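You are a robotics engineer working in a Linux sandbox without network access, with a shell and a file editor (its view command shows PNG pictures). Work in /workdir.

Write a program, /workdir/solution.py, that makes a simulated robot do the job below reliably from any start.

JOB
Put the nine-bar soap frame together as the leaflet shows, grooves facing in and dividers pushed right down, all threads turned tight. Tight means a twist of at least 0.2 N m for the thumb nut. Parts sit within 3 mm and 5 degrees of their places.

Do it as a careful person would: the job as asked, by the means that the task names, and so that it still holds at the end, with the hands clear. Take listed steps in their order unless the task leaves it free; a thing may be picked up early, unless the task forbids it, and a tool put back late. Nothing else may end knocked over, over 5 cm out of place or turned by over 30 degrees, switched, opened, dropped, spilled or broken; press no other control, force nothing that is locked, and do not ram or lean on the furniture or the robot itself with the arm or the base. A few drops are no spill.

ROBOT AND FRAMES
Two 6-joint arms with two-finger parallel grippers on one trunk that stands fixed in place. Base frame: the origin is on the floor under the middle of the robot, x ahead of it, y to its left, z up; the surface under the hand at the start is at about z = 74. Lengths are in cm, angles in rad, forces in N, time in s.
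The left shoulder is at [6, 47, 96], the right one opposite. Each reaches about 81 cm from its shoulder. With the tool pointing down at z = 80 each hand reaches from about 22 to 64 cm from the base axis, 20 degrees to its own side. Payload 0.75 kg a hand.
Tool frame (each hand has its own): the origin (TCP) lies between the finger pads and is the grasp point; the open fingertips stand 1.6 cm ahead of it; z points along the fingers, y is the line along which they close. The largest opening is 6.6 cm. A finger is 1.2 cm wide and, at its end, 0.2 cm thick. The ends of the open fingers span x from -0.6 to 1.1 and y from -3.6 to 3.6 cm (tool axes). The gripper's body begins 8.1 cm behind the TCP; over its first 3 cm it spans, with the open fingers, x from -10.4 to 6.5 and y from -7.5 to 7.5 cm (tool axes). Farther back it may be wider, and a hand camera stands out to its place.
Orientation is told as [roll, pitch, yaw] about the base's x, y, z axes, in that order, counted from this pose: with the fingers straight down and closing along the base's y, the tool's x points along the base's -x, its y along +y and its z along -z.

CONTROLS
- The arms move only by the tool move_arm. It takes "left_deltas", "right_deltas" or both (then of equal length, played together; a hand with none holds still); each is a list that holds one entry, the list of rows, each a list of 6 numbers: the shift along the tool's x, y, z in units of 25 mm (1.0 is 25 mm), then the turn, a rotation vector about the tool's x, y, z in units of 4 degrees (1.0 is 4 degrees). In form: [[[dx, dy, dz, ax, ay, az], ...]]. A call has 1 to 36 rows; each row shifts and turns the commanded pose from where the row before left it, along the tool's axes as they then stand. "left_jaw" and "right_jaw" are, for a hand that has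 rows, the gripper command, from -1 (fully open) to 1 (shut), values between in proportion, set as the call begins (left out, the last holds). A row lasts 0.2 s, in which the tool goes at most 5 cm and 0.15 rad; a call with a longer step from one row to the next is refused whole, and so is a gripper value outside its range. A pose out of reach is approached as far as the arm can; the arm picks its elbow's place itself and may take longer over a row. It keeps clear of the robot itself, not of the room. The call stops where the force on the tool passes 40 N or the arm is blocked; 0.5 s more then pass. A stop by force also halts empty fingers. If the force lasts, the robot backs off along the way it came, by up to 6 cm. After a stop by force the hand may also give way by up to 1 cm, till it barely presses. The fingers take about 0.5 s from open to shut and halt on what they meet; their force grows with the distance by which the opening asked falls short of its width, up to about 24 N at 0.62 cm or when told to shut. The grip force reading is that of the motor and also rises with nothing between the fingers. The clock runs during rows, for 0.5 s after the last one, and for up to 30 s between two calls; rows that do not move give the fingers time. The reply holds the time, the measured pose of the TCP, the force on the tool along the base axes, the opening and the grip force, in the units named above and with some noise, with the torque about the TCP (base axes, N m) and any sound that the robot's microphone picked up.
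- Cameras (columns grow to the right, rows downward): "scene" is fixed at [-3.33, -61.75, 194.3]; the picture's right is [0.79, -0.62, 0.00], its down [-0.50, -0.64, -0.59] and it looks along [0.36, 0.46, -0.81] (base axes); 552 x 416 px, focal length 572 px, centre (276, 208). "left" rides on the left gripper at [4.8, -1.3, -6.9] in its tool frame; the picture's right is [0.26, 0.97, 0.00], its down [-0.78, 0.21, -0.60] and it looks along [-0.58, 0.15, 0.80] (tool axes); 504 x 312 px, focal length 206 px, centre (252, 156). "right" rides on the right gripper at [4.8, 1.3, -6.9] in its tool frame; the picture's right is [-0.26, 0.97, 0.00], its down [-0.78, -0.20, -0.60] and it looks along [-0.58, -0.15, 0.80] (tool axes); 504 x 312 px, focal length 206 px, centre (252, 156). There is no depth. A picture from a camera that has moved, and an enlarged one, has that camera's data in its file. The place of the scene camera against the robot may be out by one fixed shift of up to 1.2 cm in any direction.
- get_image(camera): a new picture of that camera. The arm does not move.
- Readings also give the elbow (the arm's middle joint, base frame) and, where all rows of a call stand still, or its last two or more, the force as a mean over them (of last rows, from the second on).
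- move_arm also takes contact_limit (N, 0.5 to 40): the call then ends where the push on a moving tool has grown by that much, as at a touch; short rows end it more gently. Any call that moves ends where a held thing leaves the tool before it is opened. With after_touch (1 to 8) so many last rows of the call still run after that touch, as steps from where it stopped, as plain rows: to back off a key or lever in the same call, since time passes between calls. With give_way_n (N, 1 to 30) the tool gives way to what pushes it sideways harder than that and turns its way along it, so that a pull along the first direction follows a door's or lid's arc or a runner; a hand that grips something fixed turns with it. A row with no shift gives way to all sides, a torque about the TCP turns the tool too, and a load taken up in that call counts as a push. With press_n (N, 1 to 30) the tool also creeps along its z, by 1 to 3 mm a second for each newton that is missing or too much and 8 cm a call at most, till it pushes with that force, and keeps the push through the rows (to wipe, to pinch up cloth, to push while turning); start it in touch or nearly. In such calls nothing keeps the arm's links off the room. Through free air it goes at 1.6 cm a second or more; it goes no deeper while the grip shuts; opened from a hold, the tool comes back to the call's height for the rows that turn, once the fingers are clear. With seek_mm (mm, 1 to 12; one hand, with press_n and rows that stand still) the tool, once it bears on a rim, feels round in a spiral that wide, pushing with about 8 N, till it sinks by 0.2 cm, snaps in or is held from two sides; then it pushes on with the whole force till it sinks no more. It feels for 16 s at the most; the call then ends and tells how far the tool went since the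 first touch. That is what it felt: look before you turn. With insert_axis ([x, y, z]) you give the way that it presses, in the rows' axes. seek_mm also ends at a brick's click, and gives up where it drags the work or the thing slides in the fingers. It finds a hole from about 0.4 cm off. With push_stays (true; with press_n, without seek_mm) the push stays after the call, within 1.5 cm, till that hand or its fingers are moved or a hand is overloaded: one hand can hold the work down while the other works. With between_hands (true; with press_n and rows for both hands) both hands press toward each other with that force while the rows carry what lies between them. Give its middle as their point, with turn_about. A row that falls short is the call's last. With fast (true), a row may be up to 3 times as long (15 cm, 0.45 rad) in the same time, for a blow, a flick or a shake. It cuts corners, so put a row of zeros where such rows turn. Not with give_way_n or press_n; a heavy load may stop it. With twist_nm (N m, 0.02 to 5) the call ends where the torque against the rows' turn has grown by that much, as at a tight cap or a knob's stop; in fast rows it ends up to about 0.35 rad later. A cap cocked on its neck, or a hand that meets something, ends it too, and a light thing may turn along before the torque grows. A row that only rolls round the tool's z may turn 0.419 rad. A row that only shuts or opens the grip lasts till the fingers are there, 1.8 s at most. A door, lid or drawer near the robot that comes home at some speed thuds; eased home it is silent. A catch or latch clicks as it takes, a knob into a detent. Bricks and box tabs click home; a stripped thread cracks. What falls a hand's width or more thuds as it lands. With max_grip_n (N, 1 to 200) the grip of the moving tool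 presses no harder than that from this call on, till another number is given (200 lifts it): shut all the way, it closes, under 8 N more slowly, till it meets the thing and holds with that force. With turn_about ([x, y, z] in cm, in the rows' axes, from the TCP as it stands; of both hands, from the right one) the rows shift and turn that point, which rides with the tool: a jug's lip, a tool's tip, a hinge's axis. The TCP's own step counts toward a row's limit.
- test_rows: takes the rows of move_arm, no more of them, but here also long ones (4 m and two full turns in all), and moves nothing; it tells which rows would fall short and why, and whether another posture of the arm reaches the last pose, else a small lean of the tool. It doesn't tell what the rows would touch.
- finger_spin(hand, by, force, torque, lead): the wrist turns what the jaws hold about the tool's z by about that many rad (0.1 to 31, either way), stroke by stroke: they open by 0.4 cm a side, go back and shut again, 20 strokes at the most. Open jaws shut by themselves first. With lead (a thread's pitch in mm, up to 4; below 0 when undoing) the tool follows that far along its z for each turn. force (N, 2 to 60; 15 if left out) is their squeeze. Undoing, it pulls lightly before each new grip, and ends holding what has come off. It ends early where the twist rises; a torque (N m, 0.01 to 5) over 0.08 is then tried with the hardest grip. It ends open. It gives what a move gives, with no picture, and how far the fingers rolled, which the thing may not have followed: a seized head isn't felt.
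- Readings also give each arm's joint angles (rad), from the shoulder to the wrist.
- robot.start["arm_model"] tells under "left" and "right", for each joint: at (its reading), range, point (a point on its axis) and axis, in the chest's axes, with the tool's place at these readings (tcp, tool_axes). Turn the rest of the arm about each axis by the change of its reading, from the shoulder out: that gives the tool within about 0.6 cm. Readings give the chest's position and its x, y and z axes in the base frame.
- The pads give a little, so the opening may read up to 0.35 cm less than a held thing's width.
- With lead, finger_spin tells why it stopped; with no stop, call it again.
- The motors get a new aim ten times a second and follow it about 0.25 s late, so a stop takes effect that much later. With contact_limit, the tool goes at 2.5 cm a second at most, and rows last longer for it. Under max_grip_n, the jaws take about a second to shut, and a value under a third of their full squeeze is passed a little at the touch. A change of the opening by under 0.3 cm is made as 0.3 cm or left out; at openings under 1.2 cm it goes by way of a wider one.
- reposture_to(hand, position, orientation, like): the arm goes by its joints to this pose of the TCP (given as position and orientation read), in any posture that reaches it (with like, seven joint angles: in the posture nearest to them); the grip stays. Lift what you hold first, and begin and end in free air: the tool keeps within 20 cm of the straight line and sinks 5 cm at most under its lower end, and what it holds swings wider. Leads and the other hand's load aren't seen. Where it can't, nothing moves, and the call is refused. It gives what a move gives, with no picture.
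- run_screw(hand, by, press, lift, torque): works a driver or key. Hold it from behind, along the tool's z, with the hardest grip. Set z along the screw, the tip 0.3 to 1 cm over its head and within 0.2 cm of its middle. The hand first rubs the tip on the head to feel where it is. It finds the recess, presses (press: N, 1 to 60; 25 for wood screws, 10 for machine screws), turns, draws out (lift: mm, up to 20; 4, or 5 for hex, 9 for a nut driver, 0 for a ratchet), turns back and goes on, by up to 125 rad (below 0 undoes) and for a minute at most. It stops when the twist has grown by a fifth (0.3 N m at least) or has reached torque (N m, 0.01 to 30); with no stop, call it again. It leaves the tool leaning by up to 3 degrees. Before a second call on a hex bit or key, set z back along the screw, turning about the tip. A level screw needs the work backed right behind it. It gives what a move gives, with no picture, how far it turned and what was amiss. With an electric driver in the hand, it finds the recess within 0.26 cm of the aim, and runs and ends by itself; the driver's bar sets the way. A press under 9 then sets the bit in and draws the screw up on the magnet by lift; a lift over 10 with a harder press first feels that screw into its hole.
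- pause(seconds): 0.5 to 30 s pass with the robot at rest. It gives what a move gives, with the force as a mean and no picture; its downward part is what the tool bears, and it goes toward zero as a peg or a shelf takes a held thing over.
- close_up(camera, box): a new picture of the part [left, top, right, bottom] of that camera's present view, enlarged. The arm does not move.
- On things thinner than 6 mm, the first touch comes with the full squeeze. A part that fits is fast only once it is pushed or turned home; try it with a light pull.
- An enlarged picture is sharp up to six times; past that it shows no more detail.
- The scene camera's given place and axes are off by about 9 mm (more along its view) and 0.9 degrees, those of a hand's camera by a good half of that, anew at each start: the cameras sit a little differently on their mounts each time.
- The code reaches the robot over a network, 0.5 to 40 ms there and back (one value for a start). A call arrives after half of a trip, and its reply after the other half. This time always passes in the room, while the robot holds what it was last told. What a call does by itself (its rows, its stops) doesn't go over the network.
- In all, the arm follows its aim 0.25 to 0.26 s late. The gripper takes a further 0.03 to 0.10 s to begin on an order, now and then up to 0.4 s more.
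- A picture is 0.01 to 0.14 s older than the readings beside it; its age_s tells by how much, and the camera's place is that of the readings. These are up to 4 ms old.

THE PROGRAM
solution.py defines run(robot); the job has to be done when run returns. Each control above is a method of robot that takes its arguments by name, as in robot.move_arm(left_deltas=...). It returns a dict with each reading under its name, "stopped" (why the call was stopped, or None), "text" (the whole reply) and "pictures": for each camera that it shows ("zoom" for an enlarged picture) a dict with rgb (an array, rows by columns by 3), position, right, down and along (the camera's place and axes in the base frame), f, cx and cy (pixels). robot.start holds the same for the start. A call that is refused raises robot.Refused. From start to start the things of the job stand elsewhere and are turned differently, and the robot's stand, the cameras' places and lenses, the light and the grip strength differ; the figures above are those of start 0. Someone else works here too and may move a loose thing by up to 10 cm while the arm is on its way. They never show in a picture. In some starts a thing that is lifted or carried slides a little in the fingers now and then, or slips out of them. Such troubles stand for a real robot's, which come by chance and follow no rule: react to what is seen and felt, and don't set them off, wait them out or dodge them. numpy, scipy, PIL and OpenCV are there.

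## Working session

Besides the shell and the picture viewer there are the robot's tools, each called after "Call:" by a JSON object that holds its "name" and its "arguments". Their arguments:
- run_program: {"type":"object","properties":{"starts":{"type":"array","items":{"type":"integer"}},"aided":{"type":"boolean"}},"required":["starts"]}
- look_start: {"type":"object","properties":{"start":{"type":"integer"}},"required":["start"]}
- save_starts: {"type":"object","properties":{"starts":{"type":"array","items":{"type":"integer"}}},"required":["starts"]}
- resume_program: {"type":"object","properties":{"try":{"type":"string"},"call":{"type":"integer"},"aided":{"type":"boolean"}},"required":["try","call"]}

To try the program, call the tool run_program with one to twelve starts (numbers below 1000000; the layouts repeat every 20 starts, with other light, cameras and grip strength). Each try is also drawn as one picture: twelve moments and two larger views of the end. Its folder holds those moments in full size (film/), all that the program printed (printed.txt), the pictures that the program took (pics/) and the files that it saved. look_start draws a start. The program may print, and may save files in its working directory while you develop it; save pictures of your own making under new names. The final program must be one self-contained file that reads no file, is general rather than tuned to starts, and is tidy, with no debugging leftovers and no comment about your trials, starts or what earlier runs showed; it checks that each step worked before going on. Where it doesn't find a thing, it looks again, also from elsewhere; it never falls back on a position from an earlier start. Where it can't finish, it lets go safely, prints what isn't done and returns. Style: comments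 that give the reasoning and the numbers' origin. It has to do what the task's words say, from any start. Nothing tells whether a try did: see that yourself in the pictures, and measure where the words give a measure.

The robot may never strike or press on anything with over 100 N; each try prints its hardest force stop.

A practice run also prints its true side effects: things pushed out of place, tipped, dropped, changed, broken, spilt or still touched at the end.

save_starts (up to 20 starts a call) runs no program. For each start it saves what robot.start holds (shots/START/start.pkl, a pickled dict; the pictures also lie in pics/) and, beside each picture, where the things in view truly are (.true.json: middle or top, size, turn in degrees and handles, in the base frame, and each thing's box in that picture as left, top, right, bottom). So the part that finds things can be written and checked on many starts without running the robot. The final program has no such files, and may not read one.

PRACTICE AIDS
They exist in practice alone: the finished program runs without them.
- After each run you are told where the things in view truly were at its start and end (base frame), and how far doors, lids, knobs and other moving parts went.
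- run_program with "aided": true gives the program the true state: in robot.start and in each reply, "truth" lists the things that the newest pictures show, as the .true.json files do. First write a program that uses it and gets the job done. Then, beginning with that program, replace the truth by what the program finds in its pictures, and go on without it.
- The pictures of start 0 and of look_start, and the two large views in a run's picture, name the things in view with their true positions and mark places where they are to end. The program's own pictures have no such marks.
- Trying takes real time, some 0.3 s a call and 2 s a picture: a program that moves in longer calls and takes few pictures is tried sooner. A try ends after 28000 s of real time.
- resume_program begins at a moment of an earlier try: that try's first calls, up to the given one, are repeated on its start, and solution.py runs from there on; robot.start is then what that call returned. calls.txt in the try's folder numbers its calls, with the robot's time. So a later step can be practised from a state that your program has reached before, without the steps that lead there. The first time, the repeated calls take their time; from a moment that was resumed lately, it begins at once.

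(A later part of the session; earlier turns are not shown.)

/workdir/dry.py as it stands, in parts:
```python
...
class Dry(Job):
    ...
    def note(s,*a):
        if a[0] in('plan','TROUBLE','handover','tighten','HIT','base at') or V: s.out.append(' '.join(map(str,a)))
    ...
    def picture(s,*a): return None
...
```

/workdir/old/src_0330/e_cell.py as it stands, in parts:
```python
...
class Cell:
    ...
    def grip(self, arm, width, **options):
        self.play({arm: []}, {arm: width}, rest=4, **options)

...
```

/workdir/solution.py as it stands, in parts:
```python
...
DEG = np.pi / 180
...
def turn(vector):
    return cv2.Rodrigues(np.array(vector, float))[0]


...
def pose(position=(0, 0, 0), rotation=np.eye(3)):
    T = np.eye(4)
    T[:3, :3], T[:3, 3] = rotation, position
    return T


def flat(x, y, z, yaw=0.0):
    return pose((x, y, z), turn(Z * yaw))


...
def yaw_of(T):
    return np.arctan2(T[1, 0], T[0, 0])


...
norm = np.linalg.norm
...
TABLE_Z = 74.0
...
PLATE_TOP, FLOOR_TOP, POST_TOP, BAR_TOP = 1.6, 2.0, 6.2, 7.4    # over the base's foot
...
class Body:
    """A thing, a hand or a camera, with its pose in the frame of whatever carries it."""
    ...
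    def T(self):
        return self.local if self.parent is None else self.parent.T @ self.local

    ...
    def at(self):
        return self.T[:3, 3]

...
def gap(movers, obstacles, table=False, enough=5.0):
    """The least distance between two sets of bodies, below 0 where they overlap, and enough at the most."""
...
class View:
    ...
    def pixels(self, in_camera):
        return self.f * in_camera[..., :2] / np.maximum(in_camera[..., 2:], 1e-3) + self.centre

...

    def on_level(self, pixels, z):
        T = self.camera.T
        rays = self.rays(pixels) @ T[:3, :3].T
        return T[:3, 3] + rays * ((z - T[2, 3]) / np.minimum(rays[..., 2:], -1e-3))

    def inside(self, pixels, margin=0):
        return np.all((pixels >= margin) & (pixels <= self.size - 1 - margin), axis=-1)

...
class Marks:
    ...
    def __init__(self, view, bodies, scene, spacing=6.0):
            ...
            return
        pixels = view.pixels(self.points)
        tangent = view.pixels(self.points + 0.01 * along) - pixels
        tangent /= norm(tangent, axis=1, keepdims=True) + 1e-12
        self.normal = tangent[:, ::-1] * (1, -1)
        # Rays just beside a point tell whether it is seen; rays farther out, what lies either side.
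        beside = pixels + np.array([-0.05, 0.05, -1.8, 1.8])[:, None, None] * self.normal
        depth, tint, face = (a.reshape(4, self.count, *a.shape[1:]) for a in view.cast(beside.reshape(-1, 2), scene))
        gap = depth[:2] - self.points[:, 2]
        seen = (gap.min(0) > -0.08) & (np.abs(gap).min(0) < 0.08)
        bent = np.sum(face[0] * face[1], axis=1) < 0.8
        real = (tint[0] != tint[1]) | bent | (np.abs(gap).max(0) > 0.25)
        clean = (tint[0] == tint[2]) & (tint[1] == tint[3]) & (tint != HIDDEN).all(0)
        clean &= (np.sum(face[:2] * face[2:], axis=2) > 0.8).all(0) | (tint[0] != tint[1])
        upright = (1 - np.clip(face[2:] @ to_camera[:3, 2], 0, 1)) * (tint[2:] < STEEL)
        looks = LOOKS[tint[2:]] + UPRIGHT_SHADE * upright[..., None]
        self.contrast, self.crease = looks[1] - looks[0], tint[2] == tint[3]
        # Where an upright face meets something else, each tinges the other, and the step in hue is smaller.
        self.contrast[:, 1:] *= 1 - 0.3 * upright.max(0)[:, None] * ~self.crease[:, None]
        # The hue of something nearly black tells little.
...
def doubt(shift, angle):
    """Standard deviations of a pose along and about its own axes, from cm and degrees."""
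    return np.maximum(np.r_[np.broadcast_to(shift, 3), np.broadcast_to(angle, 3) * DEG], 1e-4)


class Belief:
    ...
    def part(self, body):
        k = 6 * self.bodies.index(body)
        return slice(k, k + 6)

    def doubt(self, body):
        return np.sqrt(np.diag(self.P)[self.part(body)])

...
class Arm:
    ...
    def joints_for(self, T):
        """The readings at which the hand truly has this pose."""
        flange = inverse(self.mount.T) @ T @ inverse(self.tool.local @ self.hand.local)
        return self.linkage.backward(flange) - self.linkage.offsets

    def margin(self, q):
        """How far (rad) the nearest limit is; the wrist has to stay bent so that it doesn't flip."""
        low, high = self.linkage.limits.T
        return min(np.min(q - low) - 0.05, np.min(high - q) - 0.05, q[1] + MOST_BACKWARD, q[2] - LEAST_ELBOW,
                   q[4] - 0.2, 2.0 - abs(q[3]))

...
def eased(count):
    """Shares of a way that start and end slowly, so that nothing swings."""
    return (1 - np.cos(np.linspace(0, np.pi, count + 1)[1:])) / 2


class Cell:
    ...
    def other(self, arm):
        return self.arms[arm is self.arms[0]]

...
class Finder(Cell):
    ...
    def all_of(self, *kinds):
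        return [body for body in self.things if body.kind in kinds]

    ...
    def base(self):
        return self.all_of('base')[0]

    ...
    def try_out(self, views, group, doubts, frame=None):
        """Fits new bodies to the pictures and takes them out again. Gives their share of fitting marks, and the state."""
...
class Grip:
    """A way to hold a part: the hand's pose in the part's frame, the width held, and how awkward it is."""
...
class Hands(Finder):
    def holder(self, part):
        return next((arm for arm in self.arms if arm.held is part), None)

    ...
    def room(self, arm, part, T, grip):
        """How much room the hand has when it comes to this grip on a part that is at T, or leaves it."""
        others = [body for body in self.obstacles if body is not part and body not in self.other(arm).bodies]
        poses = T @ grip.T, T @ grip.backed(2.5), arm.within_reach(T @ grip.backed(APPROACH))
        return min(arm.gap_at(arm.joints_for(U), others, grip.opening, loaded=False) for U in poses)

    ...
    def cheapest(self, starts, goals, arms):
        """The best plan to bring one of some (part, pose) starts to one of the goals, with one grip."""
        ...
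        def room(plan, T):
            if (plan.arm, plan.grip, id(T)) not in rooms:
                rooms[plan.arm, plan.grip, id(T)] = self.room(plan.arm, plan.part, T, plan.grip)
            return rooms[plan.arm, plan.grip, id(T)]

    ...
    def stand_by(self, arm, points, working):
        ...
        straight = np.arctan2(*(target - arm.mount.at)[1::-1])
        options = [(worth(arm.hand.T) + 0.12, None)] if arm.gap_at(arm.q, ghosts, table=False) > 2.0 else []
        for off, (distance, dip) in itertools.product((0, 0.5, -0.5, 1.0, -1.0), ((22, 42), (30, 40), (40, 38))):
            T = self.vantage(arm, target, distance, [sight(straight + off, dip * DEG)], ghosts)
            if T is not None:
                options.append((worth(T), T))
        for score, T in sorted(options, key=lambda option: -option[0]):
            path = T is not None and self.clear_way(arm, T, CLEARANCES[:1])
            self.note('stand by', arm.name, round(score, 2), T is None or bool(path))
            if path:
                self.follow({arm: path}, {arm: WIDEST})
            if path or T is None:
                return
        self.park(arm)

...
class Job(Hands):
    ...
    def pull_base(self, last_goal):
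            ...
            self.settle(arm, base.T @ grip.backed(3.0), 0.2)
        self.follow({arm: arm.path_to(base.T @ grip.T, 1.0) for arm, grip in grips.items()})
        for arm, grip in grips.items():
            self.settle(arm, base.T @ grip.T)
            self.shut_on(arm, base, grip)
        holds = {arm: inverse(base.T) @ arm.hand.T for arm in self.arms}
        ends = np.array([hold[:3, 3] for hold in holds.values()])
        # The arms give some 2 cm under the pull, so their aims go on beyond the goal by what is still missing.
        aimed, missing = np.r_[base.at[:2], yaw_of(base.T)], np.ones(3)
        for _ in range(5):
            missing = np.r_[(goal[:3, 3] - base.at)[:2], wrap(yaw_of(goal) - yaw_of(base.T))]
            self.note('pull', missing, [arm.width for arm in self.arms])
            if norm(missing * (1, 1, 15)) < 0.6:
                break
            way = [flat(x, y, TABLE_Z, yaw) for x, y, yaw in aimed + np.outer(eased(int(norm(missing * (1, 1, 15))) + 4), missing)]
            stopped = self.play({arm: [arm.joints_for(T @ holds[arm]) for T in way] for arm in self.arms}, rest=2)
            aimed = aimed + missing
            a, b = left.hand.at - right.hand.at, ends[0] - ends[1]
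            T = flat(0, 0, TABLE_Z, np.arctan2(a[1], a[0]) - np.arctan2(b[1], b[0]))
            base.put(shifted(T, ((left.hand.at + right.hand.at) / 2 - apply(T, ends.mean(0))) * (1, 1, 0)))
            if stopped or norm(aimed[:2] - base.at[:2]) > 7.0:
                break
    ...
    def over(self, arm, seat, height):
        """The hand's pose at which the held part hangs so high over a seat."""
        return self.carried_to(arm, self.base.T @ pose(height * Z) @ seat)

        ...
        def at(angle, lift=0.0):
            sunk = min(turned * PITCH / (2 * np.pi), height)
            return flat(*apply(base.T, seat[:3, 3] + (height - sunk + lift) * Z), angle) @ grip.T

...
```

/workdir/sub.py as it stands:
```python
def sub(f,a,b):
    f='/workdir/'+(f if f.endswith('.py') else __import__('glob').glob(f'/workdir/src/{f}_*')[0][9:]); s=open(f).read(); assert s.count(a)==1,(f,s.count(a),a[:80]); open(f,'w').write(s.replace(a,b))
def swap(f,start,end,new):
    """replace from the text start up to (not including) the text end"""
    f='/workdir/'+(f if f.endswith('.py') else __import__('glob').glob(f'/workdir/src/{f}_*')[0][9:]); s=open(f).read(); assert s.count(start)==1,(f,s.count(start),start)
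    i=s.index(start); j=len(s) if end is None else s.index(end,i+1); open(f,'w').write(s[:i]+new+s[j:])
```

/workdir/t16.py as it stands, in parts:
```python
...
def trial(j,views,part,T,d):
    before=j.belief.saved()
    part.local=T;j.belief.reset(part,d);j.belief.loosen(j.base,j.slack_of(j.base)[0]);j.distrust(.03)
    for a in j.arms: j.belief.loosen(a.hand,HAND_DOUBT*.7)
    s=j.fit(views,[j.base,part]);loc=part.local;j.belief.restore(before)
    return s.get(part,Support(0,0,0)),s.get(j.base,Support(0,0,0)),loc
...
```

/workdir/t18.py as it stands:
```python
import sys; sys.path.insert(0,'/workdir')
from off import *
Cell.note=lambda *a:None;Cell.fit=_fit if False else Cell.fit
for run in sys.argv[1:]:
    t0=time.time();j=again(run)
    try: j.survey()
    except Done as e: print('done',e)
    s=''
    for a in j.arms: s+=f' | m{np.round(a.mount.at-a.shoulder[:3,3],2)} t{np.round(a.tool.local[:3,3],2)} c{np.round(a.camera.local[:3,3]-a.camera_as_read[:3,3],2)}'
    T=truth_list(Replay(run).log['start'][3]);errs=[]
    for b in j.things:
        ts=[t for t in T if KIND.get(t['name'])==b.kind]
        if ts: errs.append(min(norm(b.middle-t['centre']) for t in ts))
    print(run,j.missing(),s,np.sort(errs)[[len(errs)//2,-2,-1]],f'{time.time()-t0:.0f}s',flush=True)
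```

```bash
cd /workdir && cat src/a_geom.py; sed -n 1,99p src/b_model.py; sed -n 135,223p src/b_model.py; cat final.py
```

```text
"""Puts the nine-bar soap frame together: sides, ends, long and cross dividers, clamp bars, thumb nuts.

The fits have less than a millimetre of play, while the arms' readings are off by degrees. So the program keeps
a model of every part, arm and camera, and fits the models' edges to each picture with one Kalman filter.
That finds the parts and calibrates the arms at the same time; while one hand works, the other one watches.
The base is first slid to the front of the table, where the hands can point straight down at its seats.
"""
import collections
import contextlib
import copy
import itertools

import cv2
import numpy as np
from scipy.ndimage import map_coordinates
from scipy.spatial.transform import Rotation

# ---------------------------------------------------------------------------------------------
# Poses: 4 x 4 matrices, lengths in cm, angles in rad
# ---------------------------------------------------------------------------------------------

DEG = np.pi / 180
X, Y, Z = np.eye(3)


def turn(vector):
    return cv2.Rodrigues(np.array(vector, float))[0]


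def turn_of(matrix):
    return Rotation.from_matrix(matrix).as_rotvec()


def pose(position=(0, 0, 0), rotation=np.eye(3)):
    T = np.eye(4)
    T[:3, :3], T[:3, 3] = rotation, position
    return T


def flat(x, y, z, yaw=0.0):
    return pose((x, y, z), turn(Z * yaw))


def inverse(T):
    return pose(-T[:3, :3].T @ T[:3, 3], T[:3, :3].T)


def apply(T, points):
    return np.asarray(points, float) @ T[:3, :3].T + T[:3, 3]


def step_pose(step):
    return pose(step[:3], turn(step[3:]))


def step_between(A, B):
    """Shift and turn that lead from pose A to pose B, in A's axes."""
    T = inverse(A) @ B
    return np.r_[T[:3, 3], turn_of(T[:3, :3])]


def shifted(T, shift):
    return pose(T[:3, 3] + shift, T[:3, :3])


def yaw_of(T):
    return np.arctan2(T[1, 0], T[0, 0])


def wrap(angle, period=2 * np.pi):
    return (angle + period / 2) % period - period / 2


def unit(vector):
    return vector / np.linalg.norm(vector)


def cost_of(option):
    """Options are tuples that begin with their cost or their merit."""
    return option[0]


norm = np.linalg.norm


# ---------------------------------------------------------------------------------------------
# Models of the things. Each is a few convex solids; its origin is the middle of its foot,
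# x runs along it and z up.
# ---------------------------------------------------------------------------------------------

TABLE_Z = 74.0
TABLE, WHITE, BROWN, YELLOW, RACK, BLUE, PINK, GROOVE, BLACK, STEEL, HOLE, FINGER, VOID, HIDDEN = range(14)


class Solid:
    """The convex body between two matching rings of corners."""

    def __init__(self, first, second, tint):
        first, second = np.array(first, float), np.array(second, float)
        n = len(first)
        self.tint = tint
        self.corners = np.vstack([first, second])
        ring = [(i, (i + 1) % n) for i in range(n)]
        self.edges = np.array(ring + [(a + n, b + n) for a, b in ring] + [(i, i + n) for i in range(n)])
        caps = [np.cross(r[1] - r[0], r[2] - r[0]) for r in (first, second)]
        normals = np.vstack([np.cross(np.roll(first, -1, 0) - first, second - first)] + caps)
        points = np.vstack([first, first[0], second[0]])
        outward = np.sign(np.sum(normals * (points - self.corners.mean(0)), axis=1))
        self.normals = normals * (outward / norm(normals, axis=1))[:, None]
        self.offsets = np.sum(self.normals * points, axis=1)


def prism(outline, axis, low, high, tint):
    """A convex outline, given in the two other axes, drawn out along one axis."""
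    return Solid(*(np.insert(np.array(outline, float), axis, level, axis=1) for level in (low, high)), tint)


def oblong(xs, ys, z):
    return [(xs[0], ys[0], z), (xs[1], ys[0], z), (xs[1], ys[1], z), (xs[0], ys[1], z)]


def box(xs, ys, zs, tint):
    return Solid(oblong(xs, ys, zs[0]), oblong(xs, ys, zs[1]), tint)


def disc(x, y, radius, zs, tint, sides=20):
    angles = np.arange(sides) * 2 * np.pi / sides
    return prism(np.c_[x + radius * np.cos(angles), y + radius * np.sin(angles)], 2, zs[0], zs[1], tint)


def span(half):
    return -half, half


# The outer sizes are the parts' own; grooves, slots and chamfers were measured in enlarged pictures.
# Every fit has about 0.6 mm of play a side, and a chamfer that catches another 1.5 mm.
PLATE_TOP, FLOOR_TOP, POST_TOP, BAR_TOP = 1.6, 2.0, 6.2, 7.4    # over the base's foot
STUD_X, STUD_Y = 11.8, 8.05     # from the base's middle; the sides and the bars run from stud to stud
END_X, CROSS_X, LONG_Y = 10.45, 3.35, 2.55      # and here stand the ends and the dividers
SLOT = 0.21     # half the width of a groove or a slot
RACK_BOARD, BAR_RAIL = 0.8, 1.6     # heights of a rack's board, and of the rails that the bars lie on


def base_solids():
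    """A plate with a raised floor. At each corner, a post guides an end, and a wing on the post guides a side."""
    solids = [box(span(13.5), span(10.5), (0, PLATE_TOP), WHITE), box(span(9.85), span(7.45), (PLATE_TOP, FLOOR_TOP), WHITE)]

    def guide(inner, outer):
        return np.array([(inner, PLATE_TOP), (outer, PLATE_TOP), (outer, POST_TOP), (inner + 0.15, POST_TOP), (inner, POST_TOP - 0.4)])

    for sx, sy in itertools.product((1, -1), repeat=2):
        solids += [prism(guide(11.09, 12.5) * (sx, 1), 1, sy * 6.31, sy * 9.35, BROWN),
                   prism(guide(8.67, 9.35) * (sy, 1), 0, sx * 8.7, sx * 11.09, BROWN),
                   disc(sx * STUD_X, sy * STUD_Y, 0.3, (POST_TOP, 8.75), STEEL)]
    return solids


def wall_solids(length, groove_at):
    """A side or an end: a back plate and three panels with the grooves between them, facing +y."""
    half, top, a, b = length / 2, 4.6, groove_at - SLOT, groove_at + SLOT
    back = [(0.12 - half, 0), (half - 0.12, 0), (half, 0.25), (half, top), (-half, top), (-half, 0.25)]
    middle = [(-a, 0), (a, 0), (a, top - 0.3), (a - 0.16, top), (0.16 - a, top), (-a, top - 0.3)]
    outer = np.array([(b, 0), (half - 0.12, 0), (half, 0.25), (half, top), (b + 0.16, top), (b, top - 0.3)])
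    panels = [prism(panel, 1, 0.15, 0.55, YELLOW) for panel in (middle, outer, outer * (-1, 1))]
    grooves = [box((k * a, k * b), (0.15, 0.548), (0.002, top - 0.3), GROOVE) for k in (1, -1)]
    return [prism(back, 1, -0.55, 0.15, YELLOW)] + panels + grooves


def divider_solids(length, slot_at, slots_up, tint):
    """A strip and three tabs, with the slots between the tabs."""
    half, top, mid, a, b = length / 2, 4.2, 2.05, slot_at - SLOT, slot_at + SLOT
    if slots_up:
        strip = [(0.19 - half, 0), (half - 0.19, 0), (half, 0.3), (half, mid), (-half, mid), (-half, 0.3)]
        middle = [(-a, mid), (a, mid), (a, top - 0.28), (a - 0.17, top), (0.17 - a, top), (-a, top - 0.28)]
        outer = np.array([(b, mid), (half, mid), (half, top), (b + 0.17, top), (b, top - 0.28)])
    else:
        strip = [(-half, mid), (half, mid), (half, top), (-half, top)]
        middle = [(-a, mid), (a, mid), (a, 0.28), (a - 0.17, 0), (0.17 - a, 0), (-a, 0.28)]
        outer = np.array([(b, mid), (half, mid), (half, 0.3), (half - 0.19, 0), (b + 0.17, 0), (b, 0.28)])
    return [prism(part, 1, -0.15, 0.15, tint) for part in (strip, middle, outer, outer * (-1, 1))]


    'leaflet': [box((0, 30), span(25), (0, 30), HIDDEN)],
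    'room': [box((-60, 0), (side * 62, side * 100), (0, 130), HIDDEN) for side in (1, -1)],
    'floor': [box((-150, 0), span(150), (-1, 0.001), VOID)]}


class Shape:
    """A model's solids, with their planes and points along their edges gathered for distance tests."""

    def __init__(self, solids):
        self.solids = solids
        self.normals = np.vstack([solid.normals for solid in solids])
        self.offsets = np.concatenate([solid.offsets for solid in solids])
        self.firsts = np.cumsum([0] + [len(solid.offsets) for solid in solids[:-1]])
        points = np.vstack([np.linspace(a, b, min(int(norm(b - a) / 0.7) + 2, 60))
                            for solid in solids for a, b in solid.corners[solid.edges]])
        self.points = points[np.unique(np.round(points / 0.2), axis=0, return_index=True)[1]]
        self.low, self.high = points.min(0), points.max(0)
        self.middle, self.size = (self.low + self.high) / 2, self.high - self.low
        self.corners = np.array(list(itertools.product(*zip(self.low, self.high))))

    def distance(self, points, enough):
        near = points[np.all((points > self.low - enough) & (points < self.high + enough), axis=1)]
        if not len(near):
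            return enough
        return min(np.maximum.reduceat(near @ self.normals.T - self.offsets, self.firsts, axis=1).min(), enough)


SHAPES = {kind: Shape(solids) for kind, solids in SOLIDS.items()}


class Body:
    """A thing, a hand or a camera, with its pose in the frame of whatever carries it."""

    def __init__(self, kind, local=np.eye(4), parent=None):
        self.kind, self.local, self.parent = kind, local, parent
        self.shape = SHAPES.get(kind)

    @property
    def T(self):
        return self.local if self.parent is None else self.parent.T @ self.local

    @property
    def at(self):
        return self.T[:3, 3]

    @property
    def middle(self):
        return apply(self.T, self.shape.middle)

    @property
    def corners(self):
        return apply(self.T, self.shape.corners)

    def put(self, T):
        self.local = T if self.parent is None else inverse(self.parent.T) @ T

    def hand_to(self, parent):
        T = self.T
        self.parent = parent
        self.put(T)

    def chain(self):
        return [self] + (self.parent.chain() if self.parent else [])

    def state(self):
        return self.local

    def restate(self, state, step):
        self.local = state @ step_pose(step)

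    def twists(self):
        """Shift and turn, in its own axes, for a unit of each of the six numbers that place it."""
        return np.eye(6)


def gap(movers, obstacles, table=False, enough=5.0):
    """The least distance between two sets of bodies, below 0 where they overlap, and enough at the most."""
    least = enough
    placed = [(body.shape, body.T, body.middle) for body in obstacles]
    for mover in movers:
        own, T, middle = mover.shape, mover.T, mover.middle
        if table:
            least = min(least, apply(T, own.points)[:, 2].min() - TABLE_Z)
        for shape, U, other_middle in placed:
            if norm(middle - other_middle) < (norm(own.size) + norm(shape.size)) / 2 + least:
                between = inverse(U) @ T
                least = min(least, shape.distance(apply(between, own.points), max(least, 0)),
                            own.distance(apply(inverse(between), shape.points), max(least, 0)))
    return least
# src without the development lines -> solution.py
import glob,re,py_compile,sys
s=''.join(open(f).read() for f in sorted(glob.glob('/workdir/src/[a-y]_*.py')))
s=''.join(l for l in s.splitlines(True) if not re.search(r'self\.note\(|self\.verbose|self\.checkpoint\(',l))
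s=s.replace("def do_job(job):\n","def run(robot):\n    job = Job(robot)\n").replace("\n\ndef run(robot):\n    do_job(Job(robot))\n","")
assert not re.search(r'truth|\bshow\(|verbose|do_job',s)
out=sys.argv[1] if sys.argv[1:] else '/workdir/solution.py'
open(out,'w').write(s);py_compile.compile(out,doraise=True)
print(len(s.splitlines()),'lines; longest',max(map(len,s.splitlines())))
```

```bash
cd /workdir && sed -n 268,328p src/f_find.py; python3 final.py /tmp/x.py; awk 'length>130{print FILENAME": "FNR": "length}' /tmp/x.py; python3 -m pyflakes /tmp/x.py 2>&1 | head; grep -n "lambda .*: [a-z]*\[0\]" /tmp/x.py | cut -c1-170
```

```text
            if share > 0.78:
                break
        return max(trials, key=lambda trial: trial[0])

    def polish(self, views, body, carrier):
        """Slides a guess along its length and along the first picture's line of sight, to where all pictures agree."""
        length = body.shape.size[0]
        with posed(views[0].stance):
            ray = unit(apply(inverse(carrier.T), views[0].camera.at))
        for slide in (0.45 * length, 0.08 * length):
            steps = grid((slide, 0.5), (0.3, 0.3), (1.2, 0.4), 0, 0, (0.5 / length, 0.5 / length))
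            steps[:, :3] = steps[:, :3] * (1, 1, 0) + steps[:, 2:3] * ray
            merits = self.merits(views, [body], carrier, steps, 0.25)
            carrier.local = carrier.local @ step_pose(steps[merits.argmax()])
        return merits.max()

    def find_parts(self, views, kind):
        """Looks for the missing parts of one kind, however they lie. Each has to fit in two pictures or more."""
        guesses, polished = [], []
        length = SHAPES[kind].size[0]
        built = any(wall.parent is self.base for wall in self.all_of(*WALLS))
        for view, roll in itertools.product(views, (0, 90 * DEG) if kind in PLATES else (0,)):
            with posed(view.stance):
                spots = self.spots(view, kind, middle_height(kind, roll))
                if built:
                    # What lies on top of the frame is seen against its floor, 4 cm farther down.
                    on_top = self.spots(view, kind, middle_height(kind, roll), TABLE_Z + POST_TOP)
                    spots = np.vstack([spots, on_top[self.over_base(on_top)]])
                found = self.guesses(view, spots, [(kind, rolled(kind, roll))], 0.1 if kind == 'nut' else np.pi)
            guesses += [(score, T, view, roll) for score, T in found]
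        for _, T, view, roll in distinct(guesses, 0.3, length)[:12]:
            carrier = Body('carrier', T)
            body = Body(kind, rolled(kind, roll), carrier)
            showing = self.best_views(views, body, view)
            if len(showing) > 1:
                polished.append((self.polish(showing, body, carrier), carrier.T, showing))
        doubtful = []
        for score, T, showing in distinct(polished, 0.33, length)[:STOCK[kind] + 3]:
            if self.verbose: print('  guess', kind, round(score, 2), T[:3, 3])
            if self.missing(kind) and not self.is_known(Body(kind, T @ rolled(kind, 0))):
                share, group, state = self.how_it_lies(showing, kind, T)
                if share > 0.78:
                    self.adopt(group, state)
                    self.orient(views, group[0])
                else:
                    doubtful.append((share, group[0], showing))
        if self.missing(kind) and kind != 'nut':
            doubtful += self.find_fallen(views, kind)
        # Those that fit less well count only when nothing better turns up.
        for share, body, showing in sorted(doubtful, key=lambda entry: -entry[0]):
            if share > 0.5 and self.missing(kind) and not self.is_known(body):
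                self.add(body, doubt(0.2, (4.0, 2.0, 1.0)))
                self.orient(views, body)
                self.fit_all(showing)

    def grooves_seen(self, views, wall):
        """Above 0 if the pictures show a wall's grooves on the face where its model has them, below 0 if on the other.

        A groove shows as a line at least 20 percent darker than the wood; the grain's lines stay under 6 percent.
        """
        xs, zs = np.meshgrid(np.linspace(-1.2, 1.2, 41), np.linspace(0.6, 4.0, 8))
2777 lines; longest 143
/tmp/x.py: 149: 135
/tmp/x.py: 1439: 131
/tmp/x.py: 1509: 139
/tmp/x.py: 1595: 131
/tmp/x.py: 1691: 143
/tmp/x.py: 1810: 132
/tmp/x.py: 1919: 133
/tmp/x.py: 2043: 131
/tmp/x.py: 2418: 131
/tmp/x.py: 2451: 132
/tmp/x.py: 2568: 131
/tmp/x.py: 2671: 131
python3.13: No module named pyflakes
1243:        for _, q, T in sorted(poses, key=lambda entry: entry[0])[:40]:
1490:        self.belief.restore(max(trials, key=lambda trial: trial[0])[1])
1513:        return max(trials, key=lambda trial: trial[0])
1927:        merit, found = max(trials, key=lambda trial: trial[0])
2378:        for pair in sorted(itertools.product(*options), key=lambda pair: pair[0][0] + pair[1][0]):
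```

```bash
cd /workdir && awk 'length>130' /tmp/x.py; grep -n "lambda .*: -[a-z]*\[0\]" /tmp/x.py | cut -c1-170; python3 - <<'E'
import ast,re
src=open('/tmp/x.py').read();t=ast.parse(src)
names=[n.name for n in ast.walk(t) if isinstance(n,(ast.FunctionDef,ast.ClassDef))]+[x.id for n in t.body if isinstance(n,ast.Assign) for tt in n.targets for x in ast.walk(tt) if isinstance(x,ast.Name)]
print('unused:',[n for n in names if len(re.findall(r'\b'+n+r'\b',src))<2])
for f in [n for n in ast.walk(t) if isinstance(n,ast.FunctionDef)]:
    st={x.id for x in ast.walk(f) if isinstance(x,ast.Name) and isinstance(x.ctx,ast.Store)}|{a.arg for a in f.args.args}
    ld={x.id for x in ast.walk(f) if isinstance(x,ast.Name) and isinstance(x.ctx,ast.Load)}
    u=st-ld-{'_','self'}
    if u: print(f.name,u)
attrs={x.attr for x in ast.walk(t) if isinstance(x,ast.Attribute) and isinstance(x.ctx,ast.Store)}
print('attrs never read',[a for a in attrs if not any(isinstance(x,ast.Attribute) and x.attr==a and isinstance(x.ctx,ast.Load) for x in ast.walk(t))])
E
```

```text
        return np.array([(inner, PLATE_TOP), (outer, PLATE_TOP), (outer, POST_TOP), (inner + 0.15, POST_TOP), (inner, POST_TOP - 0.4)])
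        others = [Body('base without studs', body.T) if body.kind == 'base' else body for body in self.things if body not in group]
            share, *found = self.try_out(views, [body], [doubt(0.7, (*tilts, 3))], body.T @ pose(body.shape.middle, turn(-X * roll * DEG)))
            gone = sorted((body for body in self.gone if body.kind == wall.kind), key=lambda body: norm(body.middle - wall.middle))
            votes += np.sum(np.clip(behind[..., 0] - before[..., 0], 0, 0.5) * woody * view.inside(pixels[0]) * view.inside(pixels[1]), axis=1)
                    grips.append(Grip(np.array([s, side * 0.05, tall / 2]), side * R @ Y, flip * R @ Z, lean, tall, 3 * cost + 5.0))
        views = [self.picture(camera) for camera in (arm.camera, self.other(arm).camera)] + [self.picture(self.scene_camera, around)]
            if self.room(arm, part, part.T, grip) < min(planned, 0.15) - 0.1 or arm.margin(arm.joints_for(part.T @ grip.T)) < 0.02:
            way = [flat(x, y, TABLE_Z, yaw) for x, y, yaw in aimed + np.outer(eased(int(norm(missing * (1, 1, 15))) + 4), missing)]
            if arm.margin(arm.joints_for(self.over(arm, seat, 0))) < 0 or self.room(arm, part, self.base.T @ seat, arm.grip) < -0.2:
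                onward = min((self.cheapest([(Body(kind), first.goal)], goals, [next_arm]) for next_arm in self.arms), key=cost_of)
        if not any(self.seated['side']) and not any(part.parent is self.base or self.holder(part) for part in self.all_of('side')):
1559:        for share, body, showing in sorted(doubtful, key=lambda entry: -entry[0]):
1717:    for guess in sorted(guesses, key=lambda guess: -guess[0]):
2141:        for score, T in sorted(options, key=lambda option: -option[0]):
unused: ['on_level']
stand_by {'score'}
attrs never read []
```

```bash
cd /workdir && cat > /tmp/p.py <<'E'
from sub import *
sub('b',"""        return np.array([(inner, PLATE_TOP), (outer, PLATE_TOP), (outer, POST_TOP), (inner + 0.15, POST_TOP), (inner, POST_TOP - 0.4)])
""","""        return np.array([(inner, PLATE_TOP), (outer, PLATE_TOP), (outer, POST_TOP),
                         (inner + 0.15, POST_TOP), (inner, POST_TOP - 0.4)])
""")
swap('c',"    def on_level(self, pixels, z):","    def inside(self","")
sub('c',"""        gap = depth[:2] - self.points[:, 2]
        seen = (gap.min(0) > -0.08) & (np.abs(gap).min(0) < 0.08)
""","""        behind = depth[:2] - self.points[:, 2]
        seen = (behind.min(0) > -0.08) & (np.abs(behind).min(0) < 0.08)
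""")
sub('c',"(np.abs(gap).max(0) > 0.25)","(np.abs(behind).max(0) > 0.25)")
sub('e',"key=lambda entry: entry[0])","key=cost_of)")
sub('f',"""        others = [Body('base without studs', body.T) if body.kind == 'base' else body for body in self.things if body not in group]
""","""        others = [Body('base without studs', body.T) if body.kind == 'base' else body
                  for body in self.things if body not in group]
""")
sub('f',"""            share, *found = self.try_out(views, [body], [doubt(0.7, (*tilts, 3))], body.T @ pose(body.shape.middle, turn(-X * roll * DEG)))
""","""            level = body.T @ pose(body.shape.middle, turn(-X * roll * DEG))
            share, *found = self.try_out(views, [body], [doubt(0.7, (*tilts, 3))], level)
""")
sub('f',"""            gone = sorted((body for body in self.gone if body.kind == wall.kind), key=lambda body: norm(body.middle - wall.middle))
            self.headings[wall] = gone[0].T[:3, 0] if gone else 0 * X
""","""            gone = [body for body in self.gone if body.kind == wall.kind]
            self.headings[wall] = min(gone, key=lambda body: norm(body.middle - wall.middle)).T[:3, 0] if gone else 0 * X
""")
sub('f',"""            votes += np.sum(np.clip(behind[..., 0] - before[..., 0], 0, 0.5) * woody * view.inside(pixels[0]) * view.inside(pixels[1]), axis=1)
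""","""            shown = view.inside(pixels[0]) & view.inside(pixels[1])
            votes += np.sum(np.clip(behind[..., 0] - before[..., 0], 0, 0.5) * woody * shown, axis=1)
""")
sub('f',"max(trials, key=lambda trial: trial[0])[1])","max(trials, key=cost_of)[1])")
sub('f',"return max(trials, key=lambda trial: trial[0])","return max(trials, key=cost_of)")
sub('f',"sorted(doubtful, key=lambda entry: -entry[0])","sorted(doubtful, key=cost_of, reverse=True)")
sub('f',"sorted(guesses, key=lambda guess: -guess[0])","sorted(guesses, key=cost_of, reverse=True)")
sub('g',"""                    grips.append(Grip(np.array([s, side * 0.05, tall / 2]), side * R @ Y, flip * R @ Z, lean, tall, 3 * cost + 5.0))
""","""                    tip = np.array([s, side * 0.05, tall / 2])
                    grips.append(Grip(tip, side * R @ Y, flip * R @ Z, lean, tall, 3 * cost + 5.0))
""")
sub('h',"""        views = [self.picture(camera) for camera in (arm.camera, self.other(arm).camera)] + [self.picture(self.scene_camera, around)]
        views = list(filter(None, views))
""","""        views = [self.picture(camera) for camera in (arm.camera, self.other(arm).camera)]
        views += filter(None, [self.picture(self.scene_camera, around)])
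""")
sub('h',"max(trials, key=lambda trial: trial[0])","max(trials, key=cost_of)")
sub('h',"""            if self.room(arm, part, part.T, grip) < min(planned, 0.15) - 0.1 or arm.margin(arm.joints_for(part.T @ grip.T)) < 0.02:
""","""            cramped = self.room(arm, part, part.T, grip) < min(planned, 0.15) - 0.1
            if cramped or arm.margin(arm.joints_for(part.T @ grip.T)) < 0.02:
""")
sub('h',"for score, T in sorted(options, key=lambda option: -option[0]):","for _, T in sorted(options, key=cost_of, reverse=True):")
sub('h',"self.note('stand by', arm.name, round(score, 2), T is None or bool(path))","self.note('stand by', arm.name, round(_, 2), T is None or bool(path))")
sub('i',"""            way = [flat(x, y, TABLE_Z, yaw) for x, y, yaw in aimed + np.outer(eased(int(norm(missing * (1, 1, 15))) + 4), missing)]
""","""            way = [flat(x, y, TABLE_Z, yaw) for x, y, yaw in aimed + np.outer(eased(int(far) + 4), missing)]
""")
sub('i',"""            if norm(missing * (1, 1, 15)) < 0.6:
""","""            far = norm(missing * (1, 1, 15))    # the corners lie 15 cm from the middle
            if far < 0.6:
""")
sub('i',"aimed, missing = np.r_[base.at[:2], yaw_of(base.T)], np.ones(3)","aimed = np.r_[base.at[:2], yaw_of(base.T)]")
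sub('i',"""            if arm.margin(arm.joints_for(self.over(arm, seat, 0))) < 0 or self.room(arm, part, self.base.T @ seat, arm.grip) < -0.2:
""","""            cramped = self.room(arm, part, self.base.T @ seat, arm.grip) < -0.2
            if cramped or arm.margin(arm.joints_for(self.over(arm, seat, 0))) < 0:
""")
sub('i',"""                onward = min((self.cheapest([(Body(kind), first.goal)], goals, [next_arm]) for next_arm in self.arms), key=cost_of)
""","""                onward = min((self.cheapest([(Body(kind), first.goal)], goals, [own]) for own in self.arms), key=cost_of)
""")
sub('i',"""        if not any(self.seated['side']) and not any(part.parent is self.base or self.holder(part) for part in self.all_of('side')):
""","""        begun = any(self.seated['side']) or any(part.parent is self.base or self.holder(part) for part in self.all_of('side'))
        if not begun:
""")
E
python3 - < /tmp/p.py; grep -n on_level *.py src/*.py | head -5; python3 final.py; cp -r src old/src_039; cp solution.py old/final_039.py; (OPENBLAS_NUM_THREADS=1 python3 dry.py 4 > /tmp/a1 2>&1 & OPENBLAS_NUM_THREADS=1 python3 t18.py 038_start244 038_start245 > /tmp/a2 2>&1; wait); cat /tmp/a1 /tmp/a2; tail -30 solution.py
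```

```text
solution.py:400:    def on_level(self, pixels, z):
2781 lines; longest 130
4 done 18 moves 352 46s [35.8  1.4] -180 over 1.0 sL0.1 sL2.7 eR0.2 eR2.1 lL0.1 lL0.2 cR0.0 cR0.4 bL0.1 bL4.4 nR0.0 nL0.0 nR0.3 nR4.9> nL0.8
038_start244 []  | m[-0.1  -0.13  0.08] t[ 0.   -0.02 -0.06] c[-0.17  0.33 -0.18] | m[ 0.11  0.1  -0.08] t[-0.09  0.11  0.08] c[-0.19  0.33 -0.57] [0.73 0.81 0.92] 31s
038_start245 []  | m[ 0.07  0.15 -0.08] t[-0.01 -0.03  0.13] c[-0.94 -0.21  0.65] | m[-0.02 -0.15  0.11] t[-0.   0.   0.1] c[-0.36  0.13  0.03] [0.25 0.3  0.32] 37s
    def withdraw(self):
        """Puts down whatever is still in a hand, and draws both arms back."""
        for attempt in range(4):
            with contextlib.suppress(Trouble):
                self.draw_clear()
                for arm in self.arms:
                    if arm.held and attempt == 0:
                        self.stow(arm.held, [])
                    if arm.held:
                        self.lay_down(arm)
                for arm in self.arms:
                    self.park(arm)
                return

    def undone(self):
        return [f'{parts.count(None)} {kind}(s) not in place' for kind, parts in self.seated.items() if None in parts] + [
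            f'{STOCK["nut"] - len(self.tight)} nut(s) not tight'] * (len(self.tight) < STOCK['nut'])


def run(robot):
    job = Job(robot)
    try:
        trouble = job.work()
    except Exception as error:      # whatever went wrong, the hands still have to let go and draw back
        trouble = error
    job.withdraw()
    if trouble:
        print(f'Not done: {", ".join(job.undone())}. Last trouble: {trouble}.')
    else:
        print('The frame is together and all nuts are tight.')
```

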